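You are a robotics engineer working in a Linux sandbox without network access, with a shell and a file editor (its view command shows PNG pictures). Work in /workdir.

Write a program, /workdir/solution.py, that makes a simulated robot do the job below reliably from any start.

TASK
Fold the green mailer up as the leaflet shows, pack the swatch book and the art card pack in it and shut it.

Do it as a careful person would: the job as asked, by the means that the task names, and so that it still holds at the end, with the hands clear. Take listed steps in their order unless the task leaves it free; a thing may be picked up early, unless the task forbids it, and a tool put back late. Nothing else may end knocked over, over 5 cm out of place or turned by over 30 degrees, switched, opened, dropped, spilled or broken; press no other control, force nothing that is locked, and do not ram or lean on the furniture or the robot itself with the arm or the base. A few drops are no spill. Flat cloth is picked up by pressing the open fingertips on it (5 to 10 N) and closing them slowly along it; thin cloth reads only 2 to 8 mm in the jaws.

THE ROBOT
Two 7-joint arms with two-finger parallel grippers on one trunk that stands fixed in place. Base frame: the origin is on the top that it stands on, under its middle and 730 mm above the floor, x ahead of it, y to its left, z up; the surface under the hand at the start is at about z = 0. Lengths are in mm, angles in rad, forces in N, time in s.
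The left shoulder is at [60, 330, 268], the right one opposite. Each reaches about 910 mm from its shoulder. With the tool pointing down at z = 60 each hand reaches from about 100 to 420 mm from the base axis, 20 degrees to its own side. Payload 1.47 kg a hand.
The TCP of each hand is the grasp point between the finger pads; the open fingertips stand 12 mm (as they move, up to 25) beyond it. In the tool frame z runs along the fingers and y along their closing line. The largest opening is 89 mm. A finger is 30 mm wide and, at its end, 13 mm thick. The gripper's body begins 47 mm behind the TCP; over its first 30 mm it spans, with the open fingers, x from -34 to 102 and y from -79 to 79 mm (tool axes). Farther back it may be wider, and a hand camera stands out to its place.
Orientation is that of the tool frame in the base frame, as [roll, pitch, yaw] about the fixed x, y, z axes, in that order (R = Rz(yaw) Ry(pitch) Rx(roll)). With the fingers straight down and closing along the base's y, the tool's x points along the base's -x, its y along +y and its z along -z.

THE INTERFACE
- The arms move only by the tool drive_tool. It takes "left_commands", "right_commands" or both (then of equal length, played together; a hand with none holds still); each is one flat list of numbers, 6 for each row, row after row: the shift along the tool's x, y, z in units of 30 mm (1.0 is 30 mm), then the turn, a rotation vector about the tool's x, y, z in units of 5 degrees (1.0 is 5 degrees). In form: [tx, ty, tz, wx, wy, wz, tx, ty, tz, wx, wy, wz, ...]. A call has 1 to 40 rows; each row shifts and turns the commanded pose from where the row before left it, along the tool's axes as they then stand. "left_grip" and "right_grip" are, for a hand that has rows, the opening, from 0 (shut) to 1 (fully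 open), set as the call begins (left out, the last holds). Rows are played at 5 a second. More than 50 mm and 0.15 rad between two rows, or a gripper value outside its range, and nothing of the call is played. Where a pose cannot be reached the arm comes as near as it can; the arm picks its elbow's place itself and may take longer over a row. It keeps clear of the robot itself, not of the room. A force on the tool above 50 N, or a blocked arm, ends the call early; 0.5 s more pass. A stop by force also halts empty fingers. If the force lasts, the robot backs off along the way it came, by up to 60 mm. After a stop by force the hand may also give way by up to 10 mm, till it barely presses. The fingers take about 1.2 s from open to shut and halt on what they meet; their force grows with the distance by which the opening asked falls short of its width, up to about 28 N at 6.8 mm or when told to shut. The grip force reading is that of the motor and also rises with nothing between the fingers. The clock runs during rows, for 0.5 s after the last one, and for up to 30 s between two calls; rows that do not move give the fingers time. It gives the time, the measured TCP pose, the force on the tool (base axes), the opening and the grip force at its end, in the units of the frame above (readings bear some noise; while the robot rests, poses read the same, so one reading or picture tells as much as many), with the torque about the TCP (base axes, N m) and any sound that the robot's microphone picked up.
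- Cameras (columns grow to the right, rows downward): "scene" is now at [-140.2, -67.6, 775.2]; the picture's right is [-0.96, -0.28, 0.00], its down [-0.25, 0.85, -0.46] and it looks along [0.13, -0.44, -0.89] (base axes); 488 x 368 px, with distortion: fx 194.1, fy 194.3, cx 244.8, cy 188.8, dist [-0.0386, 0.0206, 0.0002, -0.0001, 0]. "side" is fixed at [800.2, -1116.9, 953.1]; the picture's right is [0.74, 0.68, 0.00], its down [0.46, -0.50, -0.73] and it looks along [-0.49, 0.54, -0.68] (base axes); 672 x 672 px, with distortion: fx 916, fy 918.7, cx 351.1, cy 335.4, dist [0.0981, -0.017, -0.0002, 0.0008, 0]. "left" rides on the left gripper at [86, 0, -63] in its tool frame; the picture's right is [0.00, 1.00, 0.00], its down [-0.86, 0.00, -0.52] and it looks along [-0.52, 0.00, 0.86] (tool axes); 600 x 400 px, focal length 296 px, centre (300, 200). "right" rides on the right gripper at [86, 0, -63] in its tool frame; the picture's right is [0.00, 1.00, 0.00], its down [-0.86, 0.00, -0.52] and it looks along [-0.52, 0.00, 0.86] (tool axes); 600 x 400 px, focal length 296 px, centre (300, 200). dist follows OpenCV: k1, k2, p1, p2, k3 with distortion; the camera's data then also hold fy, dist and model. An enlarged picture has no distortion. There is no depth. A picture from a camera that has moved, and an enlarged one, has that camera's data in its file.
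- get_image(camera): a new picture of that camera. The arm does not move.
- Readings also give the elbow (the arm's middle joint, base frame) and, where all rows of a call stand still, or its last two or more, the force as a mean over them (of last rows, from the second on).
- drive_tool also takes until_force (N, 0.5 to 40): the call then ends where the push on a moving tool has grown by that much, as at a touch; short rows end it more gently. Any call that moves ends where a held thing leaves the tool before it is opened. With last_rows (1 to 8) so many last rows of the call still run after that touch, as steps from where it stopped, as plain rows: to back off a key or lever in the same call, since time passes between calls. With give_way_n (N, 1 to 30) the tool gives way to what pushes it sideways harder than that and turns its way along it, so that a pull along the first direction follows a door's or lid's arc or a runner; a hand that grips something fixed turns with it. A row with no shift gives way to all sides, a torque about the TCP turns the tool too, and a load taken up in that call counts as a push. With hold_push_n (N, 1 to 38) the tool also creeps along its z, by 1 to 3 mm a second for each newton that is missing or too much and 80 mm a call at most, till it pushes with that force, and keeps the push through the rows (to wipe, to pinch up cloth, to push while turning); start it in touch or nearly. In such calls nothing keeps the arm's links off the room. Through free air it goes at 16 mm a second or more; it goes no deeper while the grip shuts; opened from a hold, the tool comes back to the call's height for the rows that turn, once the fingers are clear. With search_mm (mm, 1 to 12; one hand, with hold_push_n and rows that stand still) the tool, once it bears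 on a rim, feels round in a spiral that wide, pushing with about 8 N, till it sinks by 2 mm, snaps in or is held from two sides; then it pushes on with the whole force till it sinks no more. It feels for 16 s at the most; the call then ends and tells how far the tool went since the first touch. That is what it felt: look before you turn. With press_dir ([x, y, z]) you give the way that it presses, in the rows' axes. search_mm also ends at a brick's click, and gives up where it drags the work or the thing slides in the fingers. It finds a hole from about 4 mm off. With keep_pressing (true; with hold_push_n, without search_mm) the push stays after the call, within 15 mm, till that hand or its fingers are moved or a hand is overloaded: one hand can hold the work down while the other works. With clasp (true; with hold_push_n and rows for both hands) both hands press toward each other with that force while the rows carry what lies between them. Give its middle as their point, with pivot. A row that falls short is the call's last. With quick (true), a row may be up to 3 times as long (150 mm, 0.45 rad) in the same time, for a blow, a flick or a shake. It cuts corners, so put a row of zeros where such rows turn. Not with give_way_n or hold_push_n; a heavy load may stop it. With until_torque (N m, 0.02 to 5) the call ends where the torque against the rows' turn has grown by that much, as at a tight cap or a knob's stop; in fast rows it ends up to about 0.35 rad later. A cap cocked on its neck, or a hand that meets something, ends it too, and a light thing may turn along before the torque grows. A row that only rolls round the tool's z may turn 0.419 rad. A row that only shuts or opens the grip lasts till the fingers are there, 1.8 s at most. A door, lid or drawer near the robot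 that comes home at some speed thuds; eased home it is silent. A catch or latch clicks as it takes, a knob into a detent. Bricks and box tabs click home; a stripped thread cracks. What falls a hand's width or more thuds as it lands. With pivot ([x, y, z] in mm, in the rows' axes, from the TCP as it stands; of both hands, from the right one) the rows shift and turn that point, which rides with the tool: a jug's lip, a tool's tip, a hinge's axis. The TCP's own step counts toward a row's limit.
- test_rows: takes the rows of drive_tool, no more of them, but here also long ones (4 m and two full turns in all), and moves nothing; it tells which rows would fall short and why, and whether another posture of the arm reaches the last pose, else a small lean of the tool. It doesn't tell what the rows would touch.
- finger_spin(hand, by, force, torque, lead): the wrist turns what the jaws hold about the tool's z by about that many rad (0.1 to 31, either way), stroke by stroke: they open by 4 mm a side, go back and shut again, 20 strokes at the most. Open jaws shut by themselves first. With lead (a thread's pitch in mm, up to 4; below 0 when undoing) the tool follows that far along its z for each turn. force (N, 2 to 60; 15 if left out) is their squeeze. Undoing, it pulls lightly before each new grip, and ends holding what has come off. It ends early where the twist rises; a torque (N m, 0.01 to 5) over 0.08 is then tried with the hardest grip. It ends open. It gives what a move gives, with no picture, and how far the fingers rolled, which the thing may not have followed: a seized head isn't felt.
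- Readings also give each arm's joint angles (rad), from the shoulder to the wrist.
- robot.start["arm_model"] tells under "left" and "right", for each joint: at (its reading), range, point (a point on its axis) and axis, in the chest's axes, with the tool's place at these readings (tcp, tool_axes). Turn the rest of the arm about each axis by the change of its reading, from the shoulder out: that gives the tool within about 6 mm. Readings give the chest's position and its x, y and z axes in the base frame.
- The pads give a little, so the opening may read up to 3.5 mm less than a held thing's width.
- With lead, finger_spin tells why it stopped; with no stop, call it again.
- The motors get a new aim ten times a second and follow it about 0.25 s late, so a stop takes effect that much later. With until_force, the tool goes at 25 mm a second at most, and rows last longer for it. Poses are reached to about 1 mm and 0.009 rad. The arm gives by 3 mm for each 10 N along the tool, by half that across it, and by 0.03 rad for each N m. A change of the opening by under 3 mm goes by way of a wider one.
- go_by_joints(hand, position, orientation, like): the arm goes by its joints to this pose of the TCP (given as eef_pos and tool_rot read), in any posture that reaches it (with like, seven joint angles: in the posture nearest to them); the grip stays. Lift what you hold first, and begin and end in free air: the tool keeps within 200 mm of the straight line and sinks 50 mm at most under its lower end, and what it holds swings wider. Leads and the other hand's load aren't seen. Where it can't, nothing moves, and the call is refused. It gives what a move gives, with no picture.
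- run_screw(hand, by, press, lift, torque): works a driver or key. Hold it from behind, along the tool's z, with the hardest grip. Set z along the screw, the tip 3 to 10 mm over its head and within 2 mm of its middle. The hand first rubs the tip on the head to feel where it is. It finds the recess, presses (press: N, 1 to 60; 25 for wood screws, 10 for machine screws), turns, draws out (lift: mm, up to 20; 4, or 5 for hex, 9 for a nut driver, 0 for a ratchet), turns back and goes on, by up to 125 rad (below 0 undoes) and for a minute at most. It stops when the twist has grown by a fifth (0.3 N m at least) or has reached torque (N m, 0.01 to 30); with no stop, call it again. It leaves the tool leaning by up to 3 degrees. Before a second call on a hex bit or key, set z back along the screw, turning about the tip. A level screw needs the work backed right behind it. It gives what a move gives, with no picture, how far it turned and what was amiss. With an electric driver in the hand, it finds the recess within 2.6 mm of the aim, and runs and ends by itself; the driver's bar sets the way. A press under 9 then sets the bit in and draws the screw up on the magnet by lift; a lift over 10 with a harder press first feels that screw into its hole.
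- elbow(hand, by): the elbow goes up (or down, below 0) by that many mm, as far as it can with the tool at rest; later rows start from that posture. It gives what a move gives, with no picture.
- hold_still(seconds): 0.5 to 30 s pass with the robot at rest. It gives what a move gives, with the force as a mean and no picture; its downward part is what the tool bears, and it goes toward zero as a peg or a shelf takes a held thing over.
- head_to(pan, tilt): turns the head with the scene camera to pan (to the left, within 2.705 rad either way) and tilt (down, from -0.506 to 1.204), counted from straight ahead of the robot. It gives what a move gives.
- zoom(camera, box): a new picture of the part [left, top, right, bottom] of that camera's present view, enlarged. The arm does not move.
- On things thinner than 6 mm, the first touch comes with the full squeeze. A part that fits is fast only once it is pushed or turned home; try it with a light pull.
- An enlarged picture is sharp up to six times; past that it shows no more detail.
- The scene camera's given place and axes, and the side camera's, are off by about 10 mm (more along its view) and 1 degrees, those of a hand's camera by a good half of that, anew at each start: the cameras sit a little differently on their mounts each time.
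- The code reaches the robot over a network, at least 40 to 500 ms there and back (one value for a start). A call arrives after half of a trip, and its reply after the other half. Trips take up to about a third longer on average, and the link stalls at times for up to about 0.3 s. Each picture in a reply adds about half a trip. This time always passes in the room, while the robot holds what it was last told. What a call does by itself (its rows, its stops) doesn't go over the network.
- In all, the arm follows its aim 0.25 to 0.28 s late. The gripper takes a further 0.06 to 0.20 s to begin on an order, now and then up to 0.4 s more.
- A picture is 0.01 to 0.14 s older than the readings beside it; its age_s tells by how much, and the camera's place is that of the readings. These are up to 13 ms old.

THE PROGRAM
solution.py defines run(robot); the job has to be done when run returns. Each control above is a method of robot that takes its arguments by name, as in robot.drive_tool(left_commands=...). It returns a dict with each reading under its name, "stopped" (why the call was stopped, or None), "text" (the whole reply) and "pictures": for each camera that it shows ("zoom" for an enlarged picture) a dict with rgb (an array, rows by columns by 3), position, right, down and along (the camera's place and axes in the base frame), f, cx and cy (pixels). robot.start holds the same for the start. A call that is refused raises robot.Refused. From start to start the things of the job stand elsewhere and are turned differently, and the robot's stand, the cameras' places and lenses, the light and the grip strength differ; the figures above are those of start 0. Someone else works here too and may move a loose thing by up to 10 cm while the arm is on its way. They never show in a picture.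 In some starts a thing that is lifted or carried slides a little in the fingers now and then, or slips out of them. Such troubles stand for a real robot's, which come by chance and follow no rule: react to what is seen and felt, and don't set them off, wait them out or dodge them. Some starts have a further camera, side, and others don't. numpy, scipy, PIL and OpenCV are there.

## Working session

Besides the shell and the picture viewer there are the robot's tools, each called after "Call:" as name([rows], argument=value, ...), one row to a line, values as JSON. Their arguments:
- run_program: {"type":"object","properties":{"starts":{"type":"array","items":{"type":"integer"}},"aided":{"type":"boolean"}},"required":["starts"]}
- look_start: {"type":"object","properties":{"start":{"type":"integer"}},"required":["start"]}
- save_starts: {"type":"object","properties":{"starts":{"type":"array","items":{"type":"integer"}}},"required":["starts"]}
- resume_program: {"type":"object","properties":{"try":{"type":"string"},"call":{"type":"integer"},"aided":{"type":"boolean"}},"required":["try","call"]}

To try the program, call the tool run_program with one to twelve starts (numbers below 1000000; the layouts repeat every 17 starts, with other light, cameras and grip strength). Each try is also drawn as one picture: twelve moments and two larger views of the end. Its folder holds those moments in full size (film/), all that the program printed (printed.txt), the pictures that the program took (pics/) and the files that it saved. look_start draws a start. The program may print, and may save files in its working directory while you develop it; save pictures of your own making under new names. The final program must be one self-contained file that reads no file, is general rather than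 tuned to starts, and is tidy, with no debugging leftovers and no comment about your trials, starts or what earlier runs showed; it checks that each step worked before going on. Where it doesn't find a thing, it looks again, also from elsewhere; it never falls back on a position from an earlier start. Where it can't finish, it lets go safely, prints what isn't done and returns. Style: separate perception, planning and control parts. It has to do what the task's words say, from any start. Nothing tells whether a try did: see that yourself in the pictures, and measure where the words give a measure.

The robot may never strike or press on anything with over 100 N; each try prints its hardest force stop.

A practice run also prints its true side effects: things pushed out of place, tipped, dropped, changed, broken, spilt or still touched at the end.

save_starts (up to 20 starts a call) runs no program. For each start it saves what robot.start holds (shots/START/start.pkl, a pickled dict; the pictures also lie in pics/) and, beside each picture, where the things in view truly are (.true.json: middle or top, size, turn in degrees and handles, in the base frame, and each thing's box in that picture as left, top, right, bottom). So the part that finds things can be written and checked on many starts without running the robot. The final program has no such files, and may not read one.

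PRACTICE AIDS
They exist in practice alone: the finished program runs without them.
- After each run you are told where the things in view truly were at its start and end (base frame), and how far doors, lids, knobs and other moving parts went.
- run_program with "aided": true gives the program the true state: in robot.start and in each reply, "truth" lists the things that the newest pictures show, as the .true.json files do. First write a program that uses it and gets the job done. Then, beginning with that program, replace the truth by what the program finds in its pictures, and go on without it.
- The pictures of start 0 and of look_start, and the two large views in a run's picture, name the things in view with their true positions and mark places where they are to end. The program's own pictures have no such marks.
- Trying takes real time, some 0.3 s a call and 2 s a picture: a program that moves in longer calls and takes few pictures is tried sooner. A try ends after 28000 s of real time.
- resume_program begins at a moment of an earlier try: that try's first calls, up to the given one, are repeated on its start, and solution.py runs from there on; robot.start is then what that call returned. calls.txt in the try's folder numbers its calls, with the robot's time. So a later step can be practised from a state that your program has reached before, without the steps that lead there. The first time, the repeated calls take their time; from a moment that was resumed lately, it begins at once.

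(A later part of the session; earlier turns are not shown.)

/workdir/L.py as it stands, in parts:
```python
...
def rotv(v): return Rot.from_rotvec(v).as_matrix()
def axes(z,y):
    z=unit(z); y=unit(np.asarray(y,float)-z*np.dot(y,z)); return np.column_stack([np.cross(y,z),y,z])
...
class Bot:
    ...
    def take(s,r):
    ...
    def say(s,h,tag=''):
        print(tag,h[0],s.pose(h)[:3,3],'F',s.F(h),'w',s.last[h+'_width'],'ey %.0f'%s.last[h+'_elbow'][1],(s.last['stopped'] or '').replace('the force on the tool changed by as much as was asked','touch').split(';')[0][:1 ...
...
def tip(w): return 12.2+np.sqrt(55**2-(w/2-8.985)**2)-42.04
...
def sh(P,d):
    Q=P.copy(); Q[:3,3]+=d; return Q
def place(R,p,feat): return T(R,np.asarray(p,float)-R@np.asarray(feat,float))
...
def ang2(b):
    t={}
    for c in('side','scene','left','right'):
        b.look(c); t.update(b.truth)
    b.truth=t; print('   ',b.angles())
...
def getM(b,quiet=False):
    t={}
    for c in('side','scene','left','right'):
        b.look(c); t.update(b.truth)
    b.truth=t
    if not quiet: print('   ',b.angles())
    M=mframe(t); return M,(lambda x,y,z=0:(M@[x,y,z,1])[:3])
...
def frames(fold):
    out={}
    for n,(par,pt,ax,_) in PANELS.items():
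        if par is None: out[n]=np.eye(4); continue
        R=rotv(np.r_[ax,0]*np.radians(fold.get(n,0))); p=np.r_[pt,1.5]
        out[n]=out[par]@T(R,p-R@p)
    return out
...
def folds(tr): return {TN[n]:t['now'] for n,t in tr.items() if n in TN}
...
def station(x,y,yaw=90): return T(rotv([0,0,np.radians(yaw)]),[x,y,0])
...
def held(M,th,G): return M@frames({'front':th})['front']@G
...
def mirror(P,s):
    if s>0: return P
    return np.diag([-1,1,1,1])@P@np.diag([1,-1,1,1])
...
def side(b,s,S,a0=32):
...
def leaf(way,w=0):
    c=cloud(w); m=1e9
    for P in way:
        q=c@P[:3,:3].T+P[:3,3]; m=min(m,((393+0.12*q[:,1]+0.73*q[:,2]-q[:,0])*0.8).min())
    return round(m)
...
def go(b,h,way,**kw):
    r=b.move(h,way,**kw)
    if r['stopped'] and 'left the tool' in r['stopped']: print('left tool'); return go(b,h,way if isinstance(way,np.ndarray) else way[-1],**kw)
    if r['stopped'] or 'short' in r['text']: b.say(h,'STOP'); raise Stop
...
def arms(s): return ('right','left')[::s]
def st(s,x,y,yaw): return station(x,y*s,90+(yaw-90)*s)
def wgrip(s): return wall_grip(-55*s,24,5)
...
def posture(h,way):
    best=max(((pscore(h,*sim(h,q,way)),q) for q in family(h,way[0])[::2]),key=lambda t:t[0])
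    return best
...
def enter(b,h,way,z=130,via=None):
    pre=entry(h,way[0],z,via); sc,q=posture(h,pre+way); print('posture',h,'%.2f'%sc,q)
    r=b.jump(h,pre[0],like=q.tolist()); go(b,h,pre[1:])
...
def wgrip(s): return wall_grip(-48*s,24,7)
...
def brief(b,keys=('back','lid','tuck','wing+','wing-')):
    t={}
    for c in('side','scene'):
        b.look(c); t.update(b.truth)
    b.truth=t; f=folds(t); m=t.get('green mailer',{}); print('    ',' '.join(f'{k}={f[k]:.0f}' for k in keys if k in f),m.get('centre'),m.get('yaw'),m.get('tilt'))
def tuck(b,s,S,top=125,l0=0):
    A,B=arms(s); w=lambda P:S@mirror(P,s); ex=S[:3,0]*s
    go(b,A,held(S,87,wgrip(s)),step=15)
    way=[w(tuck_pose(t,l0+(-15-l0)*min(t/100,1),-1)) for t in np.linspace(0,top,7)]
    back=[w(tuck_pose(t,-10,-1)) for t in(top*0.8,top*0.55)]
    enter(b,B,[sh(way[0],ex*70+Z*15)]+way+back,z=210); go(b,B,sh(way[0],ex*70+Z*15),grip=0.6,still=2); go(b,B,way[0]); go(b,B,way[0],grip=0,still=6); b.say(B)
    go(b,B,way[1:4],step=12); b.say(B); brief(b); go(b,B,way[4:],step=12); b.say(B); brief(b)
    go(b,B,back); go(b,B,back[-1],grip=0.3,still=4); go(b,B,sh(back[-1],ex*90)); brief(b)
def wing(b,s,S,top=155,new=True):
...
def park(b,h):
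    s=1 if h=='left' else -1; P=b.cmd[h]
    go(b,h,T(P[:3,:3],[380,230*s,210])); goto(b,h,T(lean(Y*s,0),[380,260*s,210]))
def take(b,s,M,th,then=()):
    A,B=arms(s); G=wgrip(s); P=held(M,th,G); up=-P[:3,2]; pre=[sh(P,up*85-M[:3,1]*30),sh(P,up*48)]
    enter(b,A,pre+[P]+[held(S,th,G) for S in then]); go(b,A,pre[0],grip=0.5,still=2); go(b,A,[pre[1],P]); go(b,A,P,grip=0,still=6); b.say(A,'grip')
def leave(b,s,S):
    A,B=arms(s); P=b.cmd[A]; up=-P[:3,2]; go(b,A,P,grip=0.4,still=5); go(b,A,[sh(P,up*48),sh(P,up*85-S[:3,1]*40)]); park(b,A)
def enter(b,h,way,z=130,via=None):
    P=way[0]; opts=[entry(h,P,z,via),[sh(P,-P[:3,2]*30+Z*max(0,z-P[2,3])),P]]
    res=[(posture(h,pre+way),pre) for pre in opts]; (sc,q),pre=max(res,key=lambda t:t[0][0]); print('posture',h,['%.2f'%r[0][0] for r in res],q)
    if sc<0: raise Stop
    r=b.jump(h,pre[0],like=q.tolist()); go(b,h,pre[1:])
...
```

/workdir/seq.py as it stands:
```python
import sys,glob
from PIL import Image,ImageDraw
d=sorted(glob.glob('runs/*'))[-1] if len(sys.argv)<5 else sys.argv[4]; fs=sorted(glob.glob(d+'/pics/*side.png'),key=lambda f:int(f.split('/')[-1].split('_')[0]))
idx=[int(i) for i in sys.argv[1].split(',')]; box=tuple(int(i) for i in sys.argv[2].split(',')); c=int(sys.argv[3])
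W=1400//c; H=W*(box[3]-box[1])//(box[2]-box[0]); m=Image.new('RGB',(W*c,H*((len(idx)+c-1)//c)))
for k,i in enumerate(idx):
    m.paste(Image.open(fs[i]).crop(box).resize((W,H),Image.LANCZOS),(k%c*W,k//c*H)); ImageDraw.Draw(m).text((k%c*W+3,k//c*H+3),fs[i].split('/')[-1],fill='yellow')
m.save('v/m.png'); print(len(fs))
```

```bash
cd /workdir
cat >> lib6.py <<'E'
def straddle(l,t,d,s=None,w=None,psi=0,sd=12,bk=85):
    """rear fingertip on the lid d from the corner; front one on the tuck s from it (or opening w, lean psi)"""
    F=frames({'back':bk,'lid':l,'tuck':t}); a=(F['lid']@[0,219.5-d,0,1])[:3]
    if s is None: y=rotv(X*np.radians(psi))@Y
    else: c=(F['tuck']@[0,219.5+s,0,1])[:3]; w=np.linalg.norm(a-c); y=(a-c)/w
    z=np.cross(y,X); R=axes(rotv(y*np.radians(-sd))@z,y)
    low=16*np.sign(R[:,0]@z)
    return place(R,a,[low,w/2,tip(w)]),w
def close(b,h,S):
    s=1 if h=='left' else -1; f=lambda *a,**k:(lambda P,w:(S@mirror(P,s),w))(*straddle(*a,**k))
    p1=[f(l,63,d,w=89,psi=p)[0] for l,d,p in((-22,18,0),(0,18,0),(15,22,0),(30,27,-3),(43,31,-6),(52,30,-8))]
    p2=[f(52,63,24,w=76,psi=-10),f(52,63,24,w=62,psi=-10),f(53,72,32,42),f(54,85,45,42),f(55,97,56,42),f(57,103,60,42),f(62,103,60,39),f(68,101,58,31)]
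    w=p2[-1][1]; p3=[f(l,90,d,w=w,psi=p)[0] for l,d,p in((69,42,-4),(72,28,-4),(80,22,-4),(88,22,-4),(93,22,-4),(97,22,-4))]
    print([round(p[1]) for p in p2],[round(np.degrees(np.arcsin(p[0][2,1]))) for p in p2])
    enter(b,h,[sh(p1[0],Z*30)]+p1+[p[0] for p in p2]+p3,z=200); go(b,h,p1[0],grip=1); brief(b)
    go(b,h,p1[1:4],step=8); b.say(h); brief(b); go(b,h,p1[4:],step=8); b.say(h); brief(b)
    for P,w in p2: go(b,h,P,grip=w/89,step=6); b.say(h); brief(b)
    for P in p3: go(b,h,P,step=6); b.say(h); brief(b)
    go(b,h,sh(P,Z*80)); brief(b); b.r.hold_still(seconds=3); ang2(b)
E
cat > t8.py <<'E'
exec(open('L.py').read())
for stn in ((240,-90,80),(240,-90,90),(240,-60,70)):
  S=st(1,*stn)
  for sd in(0,12,-12):
    way=[S@straddle(l,63,d,w=89,psi=p,sd=sd)[0] for l,d,p in((-22,18,0),(0,18,0),(15,22,0),(30,27,-3),(43,31,-6),(52,30,-8),(95,22,-4))]
    print(stn,sd,posture('left',[sh(way[0],Z*30)]+way)[0],way[0][:3,0],way[0][:3,2])
E
sh mk; python3 t8.py
```

```text
(240, -90, 80) 0 0.9171574317142375 [-0.2 -1.   0. ] [ 0.  0. -1.]
(240, -90, 80) 12 1.112457368175246 [-0.2 -1.  -0.2] [ 0.   0.2 -1. ]
(240, -90, 80) -12 0.7883371568161539 [-0.2 -1.   0.2] [-0.  -0.2 -1. ]
(240, -90, 90) 0 0.9978272103968497 [-0. -1.  0.] [ 0.  0. -1.]
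(240, -90, 90) 12 1.1755218900749145 [-0.  -1.  -0.2] [ 0.   0.2 -1. ]
(240, -90, 90) -12 0.8176260752550405 [-0.  -1.   0.2] [-0.  -0.2 -1. ]
(240, -60, 70) 0 0.7514768801728674 [-0.3 -0.9  0. ] [ 0.  0. -1.]
(240, -60, 70) 12 0.8324040096809866 [-0.3 -0.9 -0.2] [ 0.1  0.2 -1. ]
(240, -60, 70) -12 0.6289154243505131 [-0.3 -0.9  0.2] [-0.1 -0.2 -1. ]
```

```bash
cd /workdir; sed -i 's/psi=0,sd=12,bk=85/psi=0,sd=0,bk=85/' lib6.py; cat > exp.py <<'E'
def job(b):
    M,W=getM(b); S=st(1,222,-25,52); take(b,1,M,87,[S]); brief(b); tuck(b,1,S,l0=folds(b.truth).get('lid',0)); wing(b,1,S); park(b,'left')
    S=station(235,0); go(b,'right',held(S,87,wgrip(1)),step=15); leave(b,1,S)
    M,W=getM(b); S=st(-1,222,-25,52); take(b,-1,M,87,[S]); go(b,'left',held(S,87,wgrip(-1)),step=15); brief(b); wing(b,-1,S); park(b,'right')
    S=st(-1,240,-70,90); go(b,'left',held(S,87,wgrip(-1)),step=15); leave(b,-1,S); print('CLOSE',b.last['time_s'])
    M,W=getM(b); close(b,'right',M)
E
sh mk; tail -1 runs/058_start6/calls.txt
```

```text
369 535.2 s go_by_joints
```

Call:
resume_program(try="058_start6", call=369, aided=true)

```text
start 6: the program ran to its end; ended at 711 s after 161 calls; force stops 0; side effects: none; picture: runs/059_start6/film.png
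truly, at the start (base frame, mm): green mailer middle [265.0, -9.0, 2.0], turned 92.0 degrees; swatch book middle [246.0, -392.0, 9.0], turned 88.0 degrees; green mailer inside top [261.0, -9.0, 3.0], turned 92.0 degrees; art card pack middle [262.0, 266.0, 9.0], turned 38.0 degrees; green mailer right front ear middle [344.0, 104.0, 2.0], turned to -0.0 degrees (shut 90.0, open 0.0); green mailer front wall middle [349.0, -5.0, 2.0], turned to -0.0 degrees (shut 90.0, open 0.0); green mailer right outer wall middle [260.0, 110.0, 2.0], turned to -0.0 degrees (shut 90.0, open 0.0); green mailer right wall top middle [259.0, 144.0, 2.0], turned to 0.0 degrees (shut 90.0, open 0.0); green mailer right inner wall middle [257.0, 177.0, 2.0], turned to 0.0 degrees (shut 90.0, open 0.0); green mailer left front ear middle [353.0, -114.0, 2.0], turned to -0.0 degrees (shut 90.0, open 0.0); green mailer left inner wall middle [273.0, -195.0, 2.0], turned to 0.0 degrees (shut 90.0, open 0.0); green mailer right back ear middle [178.0, 96.0, 2.0], turned to 0.0 degrees (shut 90.0, open 0.0); green mailer left wall top middle [272.0, -161.0, 2.0], turned to 0.0 degrees (shut 90.0, open 0.0); green mailer back wall middle [181.0, -12.0, 2.0], turned to -0.0 degrees (shut 90.0, open 0.0); green mailer left outer wall middle [271.0, -128.0, 2.0], turned to -0.0 degrees (shut 90.0, open 0.0); green mailer left back ear middle [187.0, -121.0, 2.0], turned to 0.0 degrees (shut 90.0, open 0.0)
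truly, at the end (base frame, mm): green mailer middle [238.0, 70.0, 2.0], turned 90.0 degrees; swatch book middle [232.0, 34.0, 12.0], turned 179.0 degrees; green mailer inside top [234.0, 70.0, 3.0], turned 90.0 degrees; art card pack middle [231.0, 102.0, 12.0], turned 0.0 degrees; green mailer tuck flap middle [194.0, 69.0, 176.0], turned to 75.1 degrees (shut 90.0, open 0.0); green mailer lid middle [174.0, 69.0, 115.0], turned to -0.2 degrees (shut 90.0, open 0.0); green mailer front wall middle [294.0, 70.0, 32.0], turned to 86.8 degrees (shut 90.0, open 0.0); green mailer left lid wing middle [196.0, -11.0, 117.0], turned to 80.9 degrees (shut 90.0, open 0.0); green mailer right lid wing middle [195.0, 149.0, 117.0], turned to 82.6 degrees (shut 90.0, open 0.0); green mailer left wall top middle [239.0, -16.0, 63.0], turned to 88.1 degrees (shut 90.0, open 0.0); green mailer right wall top middle [237.0, 155.0, 63.0], turned to 86.4 degrees (shut 90.0, open 0.0); green mailer left front ear middle [271.0, -15.0, 32.0], turned to 89.4 degrees (shut 90.0, open 0.0); green mailer right front ear middle [269.0, 155.0, 32.0], turned to 89.4 degrees (shut 90.0, open 0.0); green mailer left inner wall middle [239.0, -12.0, 33.0], turned to 91.2 degrees (shut 90.0, open 0.0); green mailer right inner wall middle [237.0, 151.0, 33.0], turned to 92.9 degrees (shut 90.0, open 0.0); green mailer left outer wall middle [239.0, -19.0, 32.0], turned to 89.5 degrees (shut 90.0, open 0.0)
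truly, parts that move: green mailer right front ear turns from 90 (shut) to 0 (open) degrees: -0 at the start, -0 to 89.4 on the way, 89.4 at the end; green mailer front wall turns from 90 (shut) to 0 (open) degrees: -0 at the start, -0 to 87.4 on the way, 86.8 at the end; green mailer right outer wall turns from 90 (shut) to 0 (open) degrees: -0 at the start, -0 to 89.5 on the way, 89.5 at the end; green mailer right wall top turns from 90 (shut) to 0 (open) degrees: 0 at the start, 0 to 87.4 on the way, 86.4 at the end; green mailer right inner wall turns from 90 (shut) to 0 (open) degrees: 0 at the start, 0 to 92.9 on the way, 92.9 at the end; green mailer left front ear turns from 90 (shut) to 0 (open) degrees: -0 at the start, -0 to 89.4 on the way, 89.4 at the end; green mailer left inner wall turns from 90 (shut) to 0 (open) degrees: 0 at the start, 0 to 91.2 on the way, 91.2 at the end; green mailer right back ear turns from 90 (shut) to 0 (open) degrees: 0 at the start, 0 to 89.5 on the way, 89.4 at the end
0 top-=88 inner-=91 ?fear- M=[239.0, 70.0, 2.0] 90.0 tilt 0
[76, 62, 62, 66, 68, 67, 66, 63] [10, 10, 1, 0, 0, -1, -4, -4]
posture right ['0.89', '0.84'] [ 1.8 -0.2 -0.5  2.3 -0.1  1.  -0.2]
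     back=85 lid=-2 tuck=60 wing+=83 wing-=81 [232.0, 69.0, 26.0] 90.0 27
 r [254.9  70.1 146.5] F [-0.2 -0.2  1.2] w 88.9 ey -279 
     lid=-2 tuck=81 wing+=83 wing-=81 [237.0, 69.0, 13.0] 90.0 12
 r [276.2  70.6 133. ] F [ 1.  -1.1  2.3] w 88.9 ey -267 
     lid=-2 tuck=103 wing+=83 wing-=81 [238.0, 69.0, 9.0] 90.0 8
 r [271.8  69.6 142.2] F [0.6 0.4 1. ] w 76.1 ey -279 
     lid=-2 tuck=103 wing+=83 wing-=81 [238.0, 69.0, 8.0] 90.0 7
 r [264.   69.9 143.6] F [ 1.  -0.5  1.7] w 62.2 ey -280 
     lid=-2 tuck=108 wing+=83 wing-=81 [238.0, 69.0, 9.0] 90.0 8
 r [262.8  70.2 132.4] F [ 1.  -1.1  1.3] w 62.4 ey -265 
     back=85 lid=-2 tuck=107 wing+=83 wing-=81 [238.0, 70.0, 8.0] 90.0 7
 r [257.   69.5 122.7] F [0.2 0.2 2.7] w 66.3 ey -261 
     back=85 lid=-2 tuck=116 wing+=83 wing-=81 [238.0, 70.0, 10.0] 90.0 9
 r [249.9  70.  114.5] F [ 0.3 -0.4  1.5] w 67.9 ey -257 
     back=85 lid=-1 tuck=125 wing+=83 wing-=81 [237.0, 70.0, 13.0] 90.0 12
 r [247.8  70.6 111.1] F [ 0.3 -0.4  2. ] w 68.4 ey -254 
     back=85 lid=-1 tuck=126 wing+=83 wing-=81 [237.0, 70.0, 13.0] 90.0 12
 r [250.2  69.6 106.5] F [0.9 0.2 1.5] w 80.1 ey -244 
     back=85 lid=-1 tuck=129 wing+=83 wing-=81 [237.0, 70.0, 11.0] 90.0 10
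 r [251.9  70.  104.4] F [0.4 1.1 2.5] w 62.5 ey -244 
     back=85 lid=-1 tuck=134 wing+=83 wing-=81 [238.0, 70.0, 9.0] 90.0 8
 r [264.1  69.2 113.9] F [ 0.5 -1.8  2.9] w 62.5 ey -257 
     back=85 lid=-1 tuck=133 wing+=83 wing-=81 [238.0, 70.0, 6.0] 90.0 5
 r [279.1  70.2 116.6] F [1.4 0.1 1.7] w 61.8 ey -254 
     lid=-0 tuck=128 wing+=83 wing-=81 [238.0, 70.0, 2.0] 90.0 0
 r [288.7  70.8 108.2] F [0.  0.2 2.4] w 62.8 ey -245 
     lid=4 tuck=130 wing+=83 wing-=81 [238.0, 70.0, 2.0] 90.0 0
 r [290.6  70.1  96. ] F [-0.5 -0.7  0.1] w 62.2 ey -236 
     lid=1 tuck=79 wing+=83 wing-=81 [238.0, 70.0, 2.0] 90.0 0
 r [292.   69.4  88.3] F [-0.8  0.  -0.5] w 62.2 ey -236 
     back=85 lid=1 wing+=83 wing-=81 [238.0, 70.0, 2.0] 90.0 0
 r [291.2  70.   82.7] F [ 0.2 -0.8 -0.5] w 62.2 ey -228 
     back=85 lid=1 wing+=83 wing-=81 [238.0, 70.0, 2.0] 90.0 0
     lid=-0 tuck=75 wing+=83 wing-=81 [238.0, 70.0, 2.0] 90.0 0
    front=87 tuck=75 fear+=89 wing+=83 outer+=90 top+=86 inner+=93 fear-=89 wing-=81 outer-=90 top-=88 inner-=91 ?back,bear+,bear- M=[238.0, 70.0, 2.0] 90.0 tilt 0
```

```bash
cd /workdir; sh pr 48; grep -n "go_by" runs/059_start6/calls.txt | tail -3
```

```text
runs/059_start6
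530 710.6 s get_image
    front=87 bear+=89 fear+=89 outer+=90 top+=87 inner+=92 bear-=89 fear-=89 outer-=90 top-=89 inner-=90 M=[236.0, -2.0, 2.0] 90.0 tilt 0
posture right ['0.55', '0.54'] [-0.3 -0.3  1.   2.5  0.4  0.8  2.1]
grip r [291.1 -53.8  52.3] F [ 0.  -0.1 -0.4] w 3.1 ey -287 
     back=84 lid=-0 wing-=0 [235.0, -1.0, 2.0] 90.0 0
posture left ['0.15', '1.26'] [ 0.4  0.2 -0.5  2.4  0.9  2.   0.2]
 l [208.   80.4 198.4] F [-2.   0.2  0.5] w 3.3 ey 308 
 l [217.9  73.5 186.1] F [ 1.4 -3.5  1.4] w 3.3 ey 300 
     back=84 lid=-8 tuck=60 wing+=1 wing-=0 [222.0, -23.0, 2.0] 52.0 0
 l [217.7  74.  153.7] F [ 1.6 -4.   2.1] w 2.8 ey 274 
     back=84 lid=-12 tuck=122 wing+=-27 [222.0, -22.0, 2.0] 52.0 0
     back=84 lid=-1 wing+=-10 wing-=0 [222.0, -24.0, 2.0] 52.0 0
posture left ['-1.71', '0.74'] [-0.5 -0.3  0.2  2.7  0.8  1.8  2.1]
-9 l [228.1 138.1 120.3] F [-0.2 -0.3 -0.5] w 0.1 ey 327 
     back=84 lid=-0 wing+=-8 [222.0, -24.0, 2.0] 52.0 0
32 l [264.7 117.2 122.6] F [-1.4  0.8  0.6] w 0.1 ey 333 
     back=89 lid=7 wing+=17 wing-=0 [223.0, -25.0, 2.0] 51.0 0
73 l [270.9  84.8 123.9] F [-0.2  1.6 -0.2] w 0.1 ey 333 
     back=89 lid=4 tuck=62 wing+=70 [222.0, -25.0, 2.0] 52.0 0
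114 l [254.6  66.7 129.4] F [ 3.3  4.8 -2.4] w 0.1 ey 323 
     back=89 lid=0 tuck=62 wing+=117 wing-=0 [219.0, -25.0, 3.0] 54.0 1
155 l [232.   58.9 130.6] F [ 1.6 -1.1  1.1] w 0.1 ey 320 
     back=85 lid=-7 tuck=62 wing+=156 wing-=0 [219.0, -25.0, 2.0] 53.0 0
     back=85 lid=-1 wing+=83 wing-=0 [222.0, -24.0, 2.0] 52.0 0
    front=87 tuck=62 fear+=89 wing+=83 outer+=90 top+=87 inner+=92 bear-=89 outer-=90 top-=89 inner-=91 M=[235.0, -1.0, 2.0] 90.0 tilt 0
posture left ['0.55', '0.54'] [-0.3 -0.3  1.1  2.5  0.4  0.8  2.1]
grip l [293.3  51.4  50.5] F [0.8 0.  0.3] w 3.0 ey 291 
     back=85 lid=-1 tuck=62 wing+=83 wing-=0 [223.0, 25.0, 2.0] 128.0 0
posture right ['-1.71', '0.74'] [-0.5 -0.3  0.2  2.7  0.8  1.8  2.1]
-9 r [ 226.7 -138.2  118.4] F [0.1 0.3 0.1] w 0.0 ey -323 
     back=85 lid=-1 tuck=62 wing+=83 wing-=0 [223.0, 25.0, 2.0] 128.0 0
32 r [ 262.2 -117.7  121.4] F [-0.5 -2.8 -1.7] w 0.0 ey -334 
     back=89 lid=8 tuck=61 wing+=83 wing-=14 [224.0, 25.0, 2.0] 128.0 0
73 r [269.4 -86.9 122.1] F [-0.6 -2.4 -0.2] w 0.0 ey -332 
     back=89 lid=5 tuck=61 wing+=83 wing-=68 [223.0, 25.0, 2.0] 128.0 1
114 r [255.3 -69.6 129.4] F [ 3.7 -6.  -2.3] w 0.0 ey -325 
     back=89 lid=2 tuck=61 wing+=83 wing-=100 [219.0, 25.0, 3.0] 126.0 1
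155 r [233.7 -58.3 130.5] F [ 2.7 -1.1  0.5] w 0.0 ey -320 
     back=86 lid=-7 tuck=61 wing+=83 wing-=154 [219.0, 25.0, 2.0] 126.0 0
     back=85 lid=-1 tuck=61 wing+=83 wing-=81 [223.0, 25.0, 2.0] 128.0 0
CLOSE 660.4
    front=87 back=85 tuck=61 bear+=89 fear+=89 wing+=83 outer+=90 top+=86 inner+=93 bear-=89 wing-=81 outer-=90 top-=88 inner-=91 M=[239.0, 70.0, 2.0] 90.0 tilt 0
[76, 62, 62, 66, 68, 67, 66, 63] [10, 10, 1, 0, 0, -1, -4, -4]
posture right ['0.89', '0.84'] [ 1.8 -0.2 -0.5  2.3 -0.1  1.  -0.2]
     back=85 lid=-2 tuck=60 wing+=83 wing-=81 [232.0, 69.0, 26.0] 90.0 27
 r [254.9  70.1 146.5] F [-0.2 -0.2  1.2] w 88.9 ey -279 
     lid=-2 tuck=81 wing+=83 wing-=81 [237.0, 69.0, 13.0] 90.0 12
 r [276.2  70.6 133. ] F [ 1.  -1.1  2.3] w 88.9 ey -267 
     lid=-2 tuck=103 wing+=83 wing-=81 [238.0, 69.0, 9.0] 90.0 8
460:460 650.7 s go_by_joints
465:465 660.4 s go_by_joints
470:470 666.3 s go_by_joints
```

```bash
cd /workdir
cat >> lib6.py <<'E'
def on_lid(l,c,d,w,bk=85):
    return frames({'back':bk,'lid':l})['lid']@place(axes(-Y,-Z),[0,219.5-d,1.5+c],[0,0,tip(w)])
def close(b,h,S,L=66):
    s=1 if h=='left' else -1; m=lambda P:S@mirror(P,s); f=lambda *a,**k:(lambda P,w:(m(P),w))(*straddle(*a,**k))
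    p1=[(m(on_lid(0,c,d,w)),w) for c,d,w in((9,-45,44),(9,0,44),(10,24,40),(7,30,26),(3.5,32,14),(1.5,32,7))]
    sw=[m(on_lid(l,1.5,32,7)) for l in np.linspace(10,L,6)]
    p2=[f(L,t,31,31) for t in(160,142,124,106)]+[f(L+2,95,27,w=56,psi=12),f(L+3,95,25,w=66,psi=0)]
    p3=[f(l,90,d,w=66,psi=p)[0] for l,d,p in((76,24,-4),(84,22,-4),(90,22,-4),(95,22,-4),(99,22,-4))]
    print([round(p[1]) for p in p2],[round(np.degrees(np.arcsin(p[0][2,1]))) for p in p2],leaf(sw))
    enter(b,h,[p[0] for p in p1]+sw+[p[0] for p in p2]+p3,z=200); go(b,h,p1[0][0],grip=44/89,still=4); brief(b)
    for P,w in p1[1:]: go(b,h,P,grip=w/89 if w>8 else 0,step=6,still=2); b.say(h); brief(b)
    go(b,h,sw[:3],step=8); b.say(h); brief(b); go(b,h,sw[3:],step=8); b.say(h); brief(b)
    for P,w in p2: go(b,h,P,grip=w/89,step=6); b.say(h); brief(b)
    for P in p3: go(b,h,P,step=6); b.say(h); brief(b)
    go(b,h,sh(P,Z*80)); brief(b); b.r.hold_still(seconds=3); ang2(b)
E
cat > exp.py <<'E'
def job(b):
    M,W=getM(b); close(b,'right',M)
E
cat > t8.py <<'E'
exec(open('L.py').read())
print(on_lid(0,0,0,7)); print(straddle(0,172,31,31))
E
sh mk; python3 t8.py
```

```text
[[ -1.    0.    0.    0. ]
 [  0.    1.   -0.1  70.6]
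 [  0.   -0.1  -1.  191.2]
 [  0.    0.    0.    1. ]]
(array([[ -1. ,   0. ,   0. ,   0. ],
       [  0. ,   1. ,  -0.2,  67.5],
       [ -0. ,  -0.2,  -1. , 160.5],
       [  0. ,   0. ,   0. ,   1. ]]), np.float64(7.317593522915244))
```

Call:
resume_program(try="059_start6", call=465, aided=true)

```text
start 6: the program ran to its end; ended at 691 s after 32 calls; force stops 1, the hardest at 60 N; side effects: mailer lid is still touched; mailer flap is still touched; picture: runs/060_start6/film.png
truly, at the start (base frame, mm): green mailer middle [265.0, -9.0, 2.0], turned 92.0 degrees; swatch book middle [246.0, -392.0, 9.0], turned 88.0 degrees; green mailer inside top [261.0, -9.0, 3.0], turned 92.0 degrees; art card pack middle [262.0, 266.0, 9.0], turned 38.0 degrees; green mailer right front ear middle [344.0, 104.0, 2.0], turned to -0.0 degrees (shut 90.0, open 0.0); green mailer front wall middle [349.0, -5.0, 2.0], turned to -0.0 degrees (shut 90.0, open 0.0); green mailer right outer wall middle [260.0, 110.0, 2.0], turned to -0.0 degrees (shut 90.0, open 0.0); green mailer right wall top middle [259.0, 144.0, 2.0], turned to 0.0 degrees (shut 90.0, open 0.0); green mailer right inner wall middle [257.0, 177.0, 2.0], turned to 0.0 degrees (shut 90.0, open 0.0); green mailer left front ear middle [353.0, -114.0, 2.0], turned to -0.0 degrees (shut 90.0, open 0.0); green mailer left inner wall middle [273.0, -195.0, 2.0], turned to 0.0 degrees (shut 90.0, open 0.0); green mailer right back ear middle [178.0, 96.0, 2.0], turned to 0.0 degrees (shut 90.0, open 0.0); green mailer left wall top middle [272.0, -161.0, 2.0], turned to 0.0 degrees (shut 90.0, open 0.0); green mailer back wall middle [181.0, -12.0, 2.0], turned to -0.0 degrees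 (shut 90.0, open 0.0); green mailer left outer wall middle [271.0, -128.0, 2.0], turned to -0.0 degrees (shut 90.0, open 0.0); green mailer left back ear middle [187.0, -121.0, 2.0], turned to 0.0 degrees (shut 90.0, open 0.0)
truly, at the end (base frame, mm): green mailer middle [223.0, 74.0, 13.0], turned 91.0 degrees; swatch book middle [229.0, 36.0, 22.0], turned -179.0 degrees; green mailer inside top [219.0, 74.0, 15.0], turned 91.0 degrees; art card pack middle [228.0, 107.0, 22.0], turned 1.0 degrees; green mailer tuck flap middle [235.0, 74.0, 142.0], turned to 172.0 degrees (shut 90.0, open 0.0); green mailer lid middle [216.0, 74.0, 124.0], turned to 27.6 degrees (shut 90.0, open 0.0); green mailer left lid wing middle [235.0, -7.0, 111.0], turned to 80.5 degrees (shut 90.0, open 0.0); green mailer right lid wing middle [232.0, 154.0, 111.0], turned to 83.5 degrees (shut 90.0, open 0.0); green mailer left wall top middle [237.0, -11.0, 72.0], turned to 95.3 degrees (shut 90.0, open 0.0); green mailer right wall top middle [234.0, 159.0, 73.0], turned to 86.1 degrees (shut 90.0, open 0.0); green mailer back wall middle [176.0, 73.0, 54.0], turned to 89.6 degrees (shut 90.0, open 0.0); green mailer front wall middle [284.0, 75.0, 31.0], turned to 86.8 degrees (shut 90.0, open 0.0); green mailer left inner wall middle [231.0, -8.0, 43.0], turned to 85.1 degrees (shut 90.0, open 0.0); green mailer right inner wall middle [228.0, 155.0, 44.0], turned to 93.2 degrees (shut 90.0, open 0.0); green mailer left outer wall middle [231.0, -14.0, 43.0], turned to 89.6 degrees (shut 90.0, open 0.0); green mailer left back ear middle [201.0, -12.0, 48.0], turned to 89.5 degrees (shut 90.0, open 0.0)
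truly, parts that move: green mailer right front ear turns from 90 (shut) to 0 (open) degrees: -0 at the start, -0 to 89.4 on the way, 89.4 at the end; green mailer front wall turns from 90 (shut) to 0 (open) degrees: -0 at the start, -0 to 87.4 on the way, 86.8 at the end; green mailer right outer wall turns from 90 (shut) to 0 (open) degrees: -0 at the start, -0 to 89.5 on the way, 89.5 at the end; green mailer right wall top turns from 90 (shut) to 0 (open) degrees: 0 at the start, 0 to 87.4 on the way, 86.1 at the end; green mailer right inner wall turns from 90 (shut) to 0 (open) degrees: 0 at the start, 0 to 93.2 on the way, 93.2 at the end; green mailer left front ear turns from 90 (shut) to 0 (open) degrees: -0 at the start, -0 to -0 on the way, -0 at the end; green mailer left inner wall turns from 90 (shut) to 0 (open) degrees: 0 at the start, 0 to 91.5 on the way, 85.1 at the end; green mailer right back ear turns from 90 (shut) to 0 (open) degrees: 0 at the start, 0 to 89.4 on the way, 89.4 at the end
    front=87 back=85 tuck=61 bear+=89 fear+=89 wing+=83 outer+=90 top+=86 inner+=93 wing-=81 outer-=90 top-=88 ?bear-,fear-,inner- M=[239.0, 70.0, 2.0] 90.0 tilt 0
[14, 23, 32, 40, 56, 66] [-51, -42, -33, -24, -12, 0] 19
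posture right ['0.53', '0.47'] [ 1.  -0.2  0.3  2.2  0.1  1.1 -0.3]
     back=85 lid=-1 tuck=61 wing+=83 wing-=81 [239.0, 70.0, 2.0] 90.0 0
 r [177.  69. 191.] F [ 0.9 -0.3  1. ] w 44.4 ey -318 
     back=85 lid=0 tuck=92 wing+=83 wing-=81 [239.0, 70.0, 2.0] 90.0 0
 r [180.3  70.  170. ] F [ 0.2 -0.6  4.3] w 40.2 ey -309 
     back=85 lid=4 tuck=128 wing+=83 wing-=81 [239.0, 70.0, 2.0] 90.0 0
 r [178.   69.3 164.5] F [ 0.4 -0.3  2.7] w 26.3 ey -308 
     back=85 lid=1 tuck=141 wing+=83 wing-=81 [239.0, 70.0, 3.0] 90.0 2
 r [174.7  68.9 161. ] F [ 1.3 -0.3  1.5] w 14.8 ey -308 
     back=85 lid=-1 tuck=158 wing+=83 wing-=81 [238.0, 70.0, 2.0] 90.0 0
 r [172.1  68.5 159.8] F [-0.6 -1.4  2.8] w 7.2 ey -308 
     back=85 lid=-0 tuck=172 wing+=83 wing-=81 [238.0, 70.0, 2.0] 90.0 0
 r [227.9  69.7 150.6] F [1.2 1.  1.1] w 7.8 ey -251 
     back=89 lid=26 tuck=172 wing+=83 wing-=81 [237.0, 71.0, 2.0] 91.0 0
!! 689.1 stopped in row 6 (right hand): the force on the tool passed its limit at 60 N (the readings are from after the stop); th
STOP r [245.8  73.6 156.6] F [0.7 1.8 4.9] w 9.5 ey -220 stopped in row 6 (right hand): the force on the tool passed its limit at 60 N (the readings are from after the stop)
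    front=87 back=90 lid=28 tuck=172 wing+=84 outer+=90 top+=86 inner+=93 bear-=90 wing-=80 outer-=90 top-=95 inner-=85 ?bear+,fear+,fear- M=[223.0, 74.0, 13.0] 91.0 tilt 12
```

```bash
cd /workdir; python3 seq.py 5,6,7 330,250,560,480 3; ls runs/060_start6/pics | tail -6
```

```text
9
554_scene.json
554_scene.png
555_left.json
555_left.png
556_right.json
556_right.png
```

View /workdir/v/m.png

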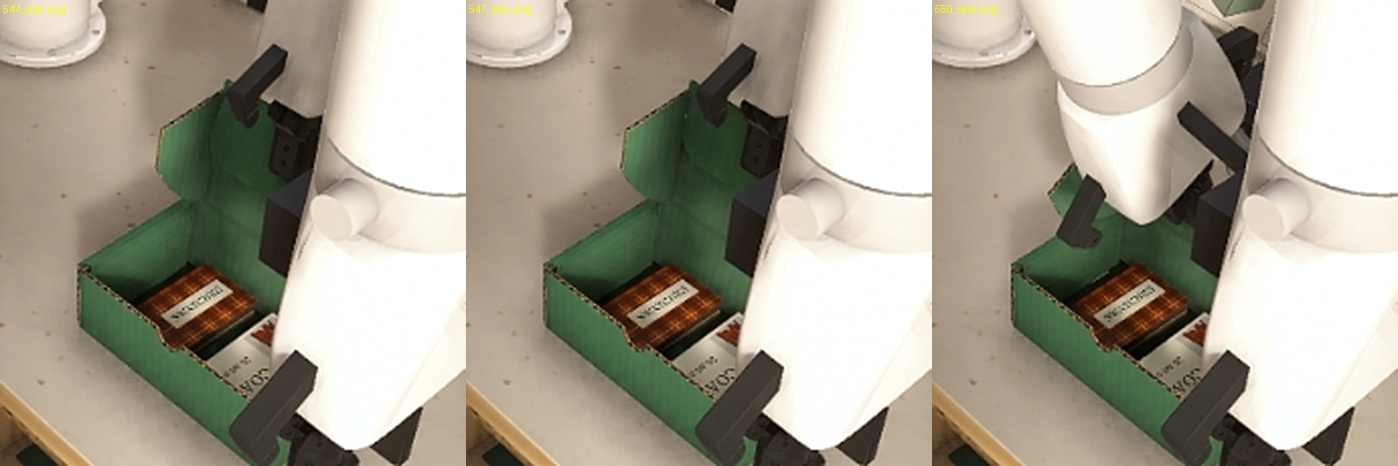

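```bash
cd /workdir
cat >> lib6.py <<'E'
def by_wing(c,d,w,dn=18,ln=55,bk=85,lid=0):
    a=np.radians(dn); z=np.array([-np.cos(a),-np.sin(a),0]); x=np.array([-np.sin(a),np.cos(a),0])
    return frames({'back':bk,'lid':lid})['lid']@place(np.column_stack([x,np.cross(z,x),z]),[77-d,115.2+ln,1.5+c],[0,0,tip(w)])
def wing_way(dn=18):
    push=[by_wing(c,d,0,dn) for c,d in((-32,-75),(-32,-28),(-14,-28),(6,-28),(20,-26),(30,-14),(34,0),(32,14),(28,22))]
    out=[by_wing(c,d,0,dn) for c,d in((34,0),(34,-25),(30,-48))]
    pinch=[(by_wing(c,d,w,dn),w) for c,d,w in((9,-42,44),(9,0,44),(10,24,40),(7,30,26),(3.5,32,14),(1.5,32,7))]
    away=[by_wing(c,d,44,dn) for c,d in((9,30),(9,-50))]
    return push,out,pinch,away
def wing2(b,s,S,first=True):
    A,B=arms(s); m=lambda P:S@mirror(P,s); push,out,pinch,away=wing_way()
    enter(b,B,[m(P) for P in [sh(push[0],Z*40)]+push+out+[p[0] for p in pinch]],z=200)
    go(b,B,m(push[0]),grip=0,still=2)
    for i in(1,3,5,7):
        go(b,B,[m(P) for P in push[i:i+2]],step=10); b.say(B); brief(b)
    go(b,B,[m(P) for P in out]); go(b,B,m(pinch[0][0]),grip=44/89,still=4); brief(b)
    for P,w in pinch[1:]: go(b,B,m(P),grip=w/89 if w>8 else 0,step=6,still=2); b.say(B); brief(b)
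    go(b,B,m(by_wing(3,32,14)),grip=14/89,still=2); go(b,B,[m(P) for P in away],grip=44/89,step=10); brief(b)
E
cat > t8.py <<'E'
exec(open('L.py').read())
for stn in((222,-25,52),(222,-25,65)):
  S=st(1,*stn)
  for dn in(10,18,25):
    push,out,pinch,away=wing_way(dn); way=[S@P for P in [sh(push[0],Z*40)]+push+out+[p[0] for p in pinch]]
    print(stn,dn,posture('left',way),leaf(way,44))
E
sh mk; python3 t8.py; grep -n "go_by" runs/059_start6/calls.txt | tail -9
```

```text
(222, -25, 52) 10 (np.float64(0.38262051740559205), array([-0.7,  0.2,  0.5,  2.5,  0.7,  1.7, -2.9])) 31
(222, -25, 52) 18 (np.float64(0.49218333868166864), array([-0.9,  0. ,  0.8,  2.6,  0.8,  1.6, -2.8])) 58
(222, -25, 52) 25 (np.float64(0.5671702482798343), array([-0.5, -0.1,  0.4,  2.6,  0.8,  1.6, -2.8])) 83
(222, -25, 65) 10 (np.float64(0.12981925752679235), array([-1.3, -0.1,  1. ,  2.8,  0.9,  1.7, -3. ])) 98
(222, -25, 65) 18 (np.float64(0.32123380299839416), array([ 0.1, -0.3, -0.4,  2.9,  0.8,  1.5, -2.8])) 125
(222, -25, 65) 25 (np.float64(0.4425683313723357), array([-0.5, -0.4,  0.3,  2.9,  0.9,  1.6, -2.8])) 137
382:382 554.6 s go_by_joints
398:398 578.2 s go_by_joints
420:420 600.1 s go_by_joints
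425:425 610.4 s go_by_joints
430:430 614.6 s go_by_joints
438:438 629.8 s go_by_joints
460:460 650.7 s go_by_joints
465:465 660.4 s go_by_joints
470:470 666.3 s go_by_joints
```

```bash
cd /workdir; sed -i 's/def on_lid(l,c,d,w,bk=85):/def on_lid(l,c,d,w):\n    bk=np.interp(l,[0,20],[85,88])/; s/psi=0,sd=0,bk=85/psi=0,sd=0,bk=88/' lib6.py; cat > exp.py <<'E'
def job(b):
    M,W=getM(b); S=st(1,222,-25,52); take(b,1,M,87,[S]); brief(b); tuck(b,1,S,l0=folds(b.truth).get('lid',0)); wing2(b,1,S); park(b,'left')
    S=station(235,0); go(b,'right',held(S,87,wgrip(1)),step=15); leave(b,1,S)
    M,W=getM(b); S=st(-1,222,-25,52); take(b,-1,M,87,[S]); go(b,'left',held(S,87,wgrip(-1)),step=15); brief(b); wing2(b,-1,S); park(b,'right')
    S=st(-1,240,-70,90); go(b,'left',held(S,87,wgrip(-1)),step=15); leave(b,-1,S); print('CLOSE',b.last['time_s'])
    M,W=getM(b); close(b,'right',M)
E
sh mk
```

```text
(no output)
```

Call:
resume_program(try="058_start6", call=369, aided=true)

```text
start 6: the program ran to its end; ended at 764 s after 201 calls; force stops 0; side effects: none; picture: runs/061_start6/film.png
truly, at the start (base frame, mm): green mailer middle [265.0, -9.0, 2.0], turned 92.0 degrees; swatch book middle [246.0, -392.0, 9.0], turned 88.0 degrees; green mailer inside top [261.0, -9.0, 3.0], turned 92.0 degrees; art card pack middle [262.0, 266.0, 9.0], turned 38.0 degrees; green mailer right front ear middle [344.0, 104.0, 2.0], turned to -0.0 degrees (shut 90.0, open 0.0); green mailer front wall middle [349.0, -5.0, 2.0], turned to -0.0 degrees (shut 90.0, open 0.0); green mailer right outer wall middle [260.0, 110.0, 2.0], turned to -0.0 degrees (shut 90.0, open 0.0); green mailer right wall top middle [259.0, 144.0, 2.0], turned to 0.0 degrees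 (shut 90.0, open 0.0); green mailer right inner wall middle [257.0, 177.0, 2.0], turned to 0.0 degrees (shut 90.0, open 0.0); green mailer left front ear middle [353.0, -114.0, 2.0], turned to -0.0 degrees (shut 90.0, open 0.0); green mailer left inner wall middle [273.0, -195.0, 2.0], turned to 0.0 degrees (shut 90.0, open 0.0); green mailer right back ear middle [178.0, 96.0, 2.0], turned to 0.0 degrees (shut 90.0, open 0.0); green mailer left wall top middle [272.0, -161.0, 2.0], turned to 0.0 degrees (shut 90.0, open 0.0); green mailer back wall middle [181.0, -12.0, 2.0], turned to -0.0 degrees (shut 90.0, open 0.0); green mailer left outer wall middle [271.0, -128.0, 2.0], turned to -0.0 degrees (shut 90.0, open 0.0); green mailer left back ear middle [187.0, -121.0, 2.0], turned to 0.0 degrees (shut 90.0, open 0.0)
truly, at the end (base frame, mm): green mailer middle [173.0, 71.0, 2.0], turned 89.0 degrees; swatch book middle [173.0, 36.0, 12.0], turned 179.0 degrees; green mailer inside top [169.0, 71.0, 3.0], turned 89.0 degrees; art card pack middle [172.0, 104.0, 12.0], turned -1.0 degrees; green mailer tuck flap middle [208.0, 70.0, 138.0], turned to 66.6 degrees (shut 90.0, open 0.0); green mailer front wall middle [229.0, 70.0, 32.0], turned to 86.9 degrees (shut 90.0, open 0.0); green mailer lid middle [150.0, 71.0, 104.0], turned to 39.4 degrees (shut 90.0, open 0.0); green mailer right lid wing middle [168.0, 145.0, 91.0], turned to 98.4 degrees (shut 90.0, open 0.0); green mailer left lid wing middle [166.0, -2.0, 91.0], turned to 99.2 degrees (shut 90.0, open 0.0); green mailer right front ear middle [206.0, 156.0, 32.0], turned to 89.4 degrees (shut 90.0, open 0.0); green mailer right wall top middle [174.0, 156.0, 63.0], turned to 86.2 degrees (shut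 90.0, open 0.0); green mailer left wall top middle [172.0, -14.0, 63.0], turned to 88.0 degrees (shut 90.0, open 0.0); green mailer right inner wall middle [174.0, 152.0, 33.0], turned to 93.1 degrees (shut 90.0, open 0.0); green mailer left inner wall middle [172.0, -10.0, 33.0], turned to 91.4 degrees (shut 90.0, open 0.0); green mailer right outer wall middle [174.0, 160.0, 32.0], turned to 89.5 degrees (shut 90.0, open 0.0); green mailer back wall middle [118.0, 72.0, 32.0], turned to 88.5 degrees (shut 90.0, open 0.0)
truly, parts that move: green mailer right front ear turns from 90 (shut) to 0 (open) degrees: -0 at the start, -0 to 89.4 on the way, 89.4 at the end; green mailer front wall turns from 90 (shut) to 0 (open) degrees: -0 at the start, -0 to 89.2 on the way, 86.9 at the end; green mailer right outer wall turns from 90 (shut) to 0 (open) degrees: -0 at the start, -0 to 89.5 on the way, 89.5 at the end; green mailer right wall top turns from 90 (shut) to 0 (open) degrees: 0 at the start, 0 to 87.4 on the way, 86.2 at the end; green mailer right inner wall turns from 90 (shut) to 0 (open) degrees: 0 at the start, 0 to 93.1 on the way, 93.1 at the end; green mailer left front ear turns from 90 (shut) to 0 (open) degrees: -0 at the start, -0 to -0 on the way, -0 at the end; green mailer left inner wall turns from 90 (shut) to 0 (open) degrees: 0 at the start, 0 to 91.4 on the way, 91.4 at the end; green mailer right back ear turns from 90 (shut) to 0 (open) degrees: 0 at the start, 0 to 89.4 on the way, 89.4 at the end
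 2.0] 90.0 0
 r [178.1  69.7 190.8] F [-0.1  0.4  2.1] w 44.4 ey -317 
     back=88 lid=0 tuck=89 wing+=98 wing-=99 [239.0, 70.0, 2.0] 90.0 0
 r [182.8  70.7 173.2] F [ 2.4 -3.3 11.7] w 41.2 ey -311 
     back=88 lid=20 tuck=116 wing+=98 wing-=99 [237.0, 71.0, 11.0] 90.0 10
 r [178.4  70.8 164.9] F [ 0.5 -0.5  5.8] w 26.4 ey -306 
     back=88 lid=42 tuck=116 wing+=98 wing-=99 [231.0, 72.0, 27.0] 90.0 28
 r [174.6  71.  162.3] F [ 0.6 -0.6  5.3] w 23.8 ey -305 
     back=88 lid=48 tuck=116 wing+=98 wing-=99 [228.0, 72.0, 31.0] 90.0 33
 r [173.1  71.1 161.4] F [1.7 1.1 3.7] w 23.8 ey -306 
     back=88 lid=49 tuck=116 wing+=98 wing-=99 [227.0, 72.0, 32.0] 90.0 34
 r [232.9  70.4 146.1] F [ 0.4 -0.2  0.1] w 19.3 ey -243 
     back=88 lid=49 tuck=116 wing+=98 wing-=99 [190.0, 71.0, 8.0] 90.0 7
 r [271.1  70.2 105.1] F [0.1 0.3 0.7] w 17.5 ey -187 
     lid=69 tuck=116 wing+=98 wing-=99 [189.0, 70.0, 18.0] 90.0 18
 r [271.7  71.  106.5] F [-0.3  1.   1.8] w 14.4 ey -191 
     lid=75 tuck=98 wing+=98 wing-=99 [189.0, 71.0, 14.0] 90.0 14
 r [274.3  69.6 106. ] F [-0.2  0.6  0.4] w 23.2 ey -200 
     lid=39 tuck=67 wing+=98 wing-=99 [188.0, 71.0, 2.0] 90.0 0
 r [275.2  70.9 106.5] F [-0.5  0.1 -0.1] w 31.2 ey -210 
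     lid=39 tuck=67 wing+=98 wing-=99 [188.0, 71.0, 2.0] 90.0 0
 r [277.2  70.7 108.8] F [-1.1 -0.1  1.7] w 39.1 ey -221 
     lid=38 tuck=67 wing+=98 wing-=99 [188.0, 71.0, 2.0] 90.0 0
 r [284.1  71.6 111.3] F [-0.7  1.   0.1] w 56.3 ey -240 
     lid=35 tuck=66 wing+=98 wing-=99 [188.0, 71.0, 2.0] 90.0 0
 r [289.3  70.3 115.6] F [ 0.2 -0.6  0.3] w 66.2 ey -254 
     lid=34 tuck=70 wing+=98 wing-=99 [184.0, 71.0, 2.0] 90.0 0
 r [291.6  70.6 108.6] F [ 1.  -0.4  1. ] w 66.2 ey -255 
     lid=37 tuck=78 wing+=98 wing-=99 [183.0, 71.0, 2.0] 90.0 0
 r [295.2  72.2  97.6] F [0.5 0.4 0.6] w 66.2 ey -248 
     lid=43 tuck=79 wing+=98 wing-=99 [180.0, 71.0, 2.0] 90.0 0
 r [296.8  71.3  88.3] F [ 1.4 -0.3  1.1] w 66.2 ey -241 
     lid=47 tuck=81 wing+=98 wing-=99 [177.0, 71.0, 2.0] 89.0 0
 r [298.2  71.   80.7] F [ 0.4 -0.7  0.7] w 66.2 ey -239 
     lid=51 tuck=82 wing+=98 wing-=99 [175.0, 71.0, 2.0] 89.0 0
 r [297.5  71.4  75.2] F [ 1.2 -0.1  0.2] w 66.2 ey -236 
     lid=53 tuck=85 wing+=98 wing-=99 [173.0, 71.0, 2.0] 89.0 0
     lid=39 tuck=67 wing+=98 wing-=99 [173.0, 71.0, 2.0] 89.0 0
    front=87 back=88 lid=39 tuck=67 fear+=89 wing+=98 outer+=90 top+=86 inner+=93 wing-=99 outer-=90 top-=88 inner-=91 ?bear+,bear-,fear- M=[173.0, 71.0, 2.0] 89.0 tilt 0
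```

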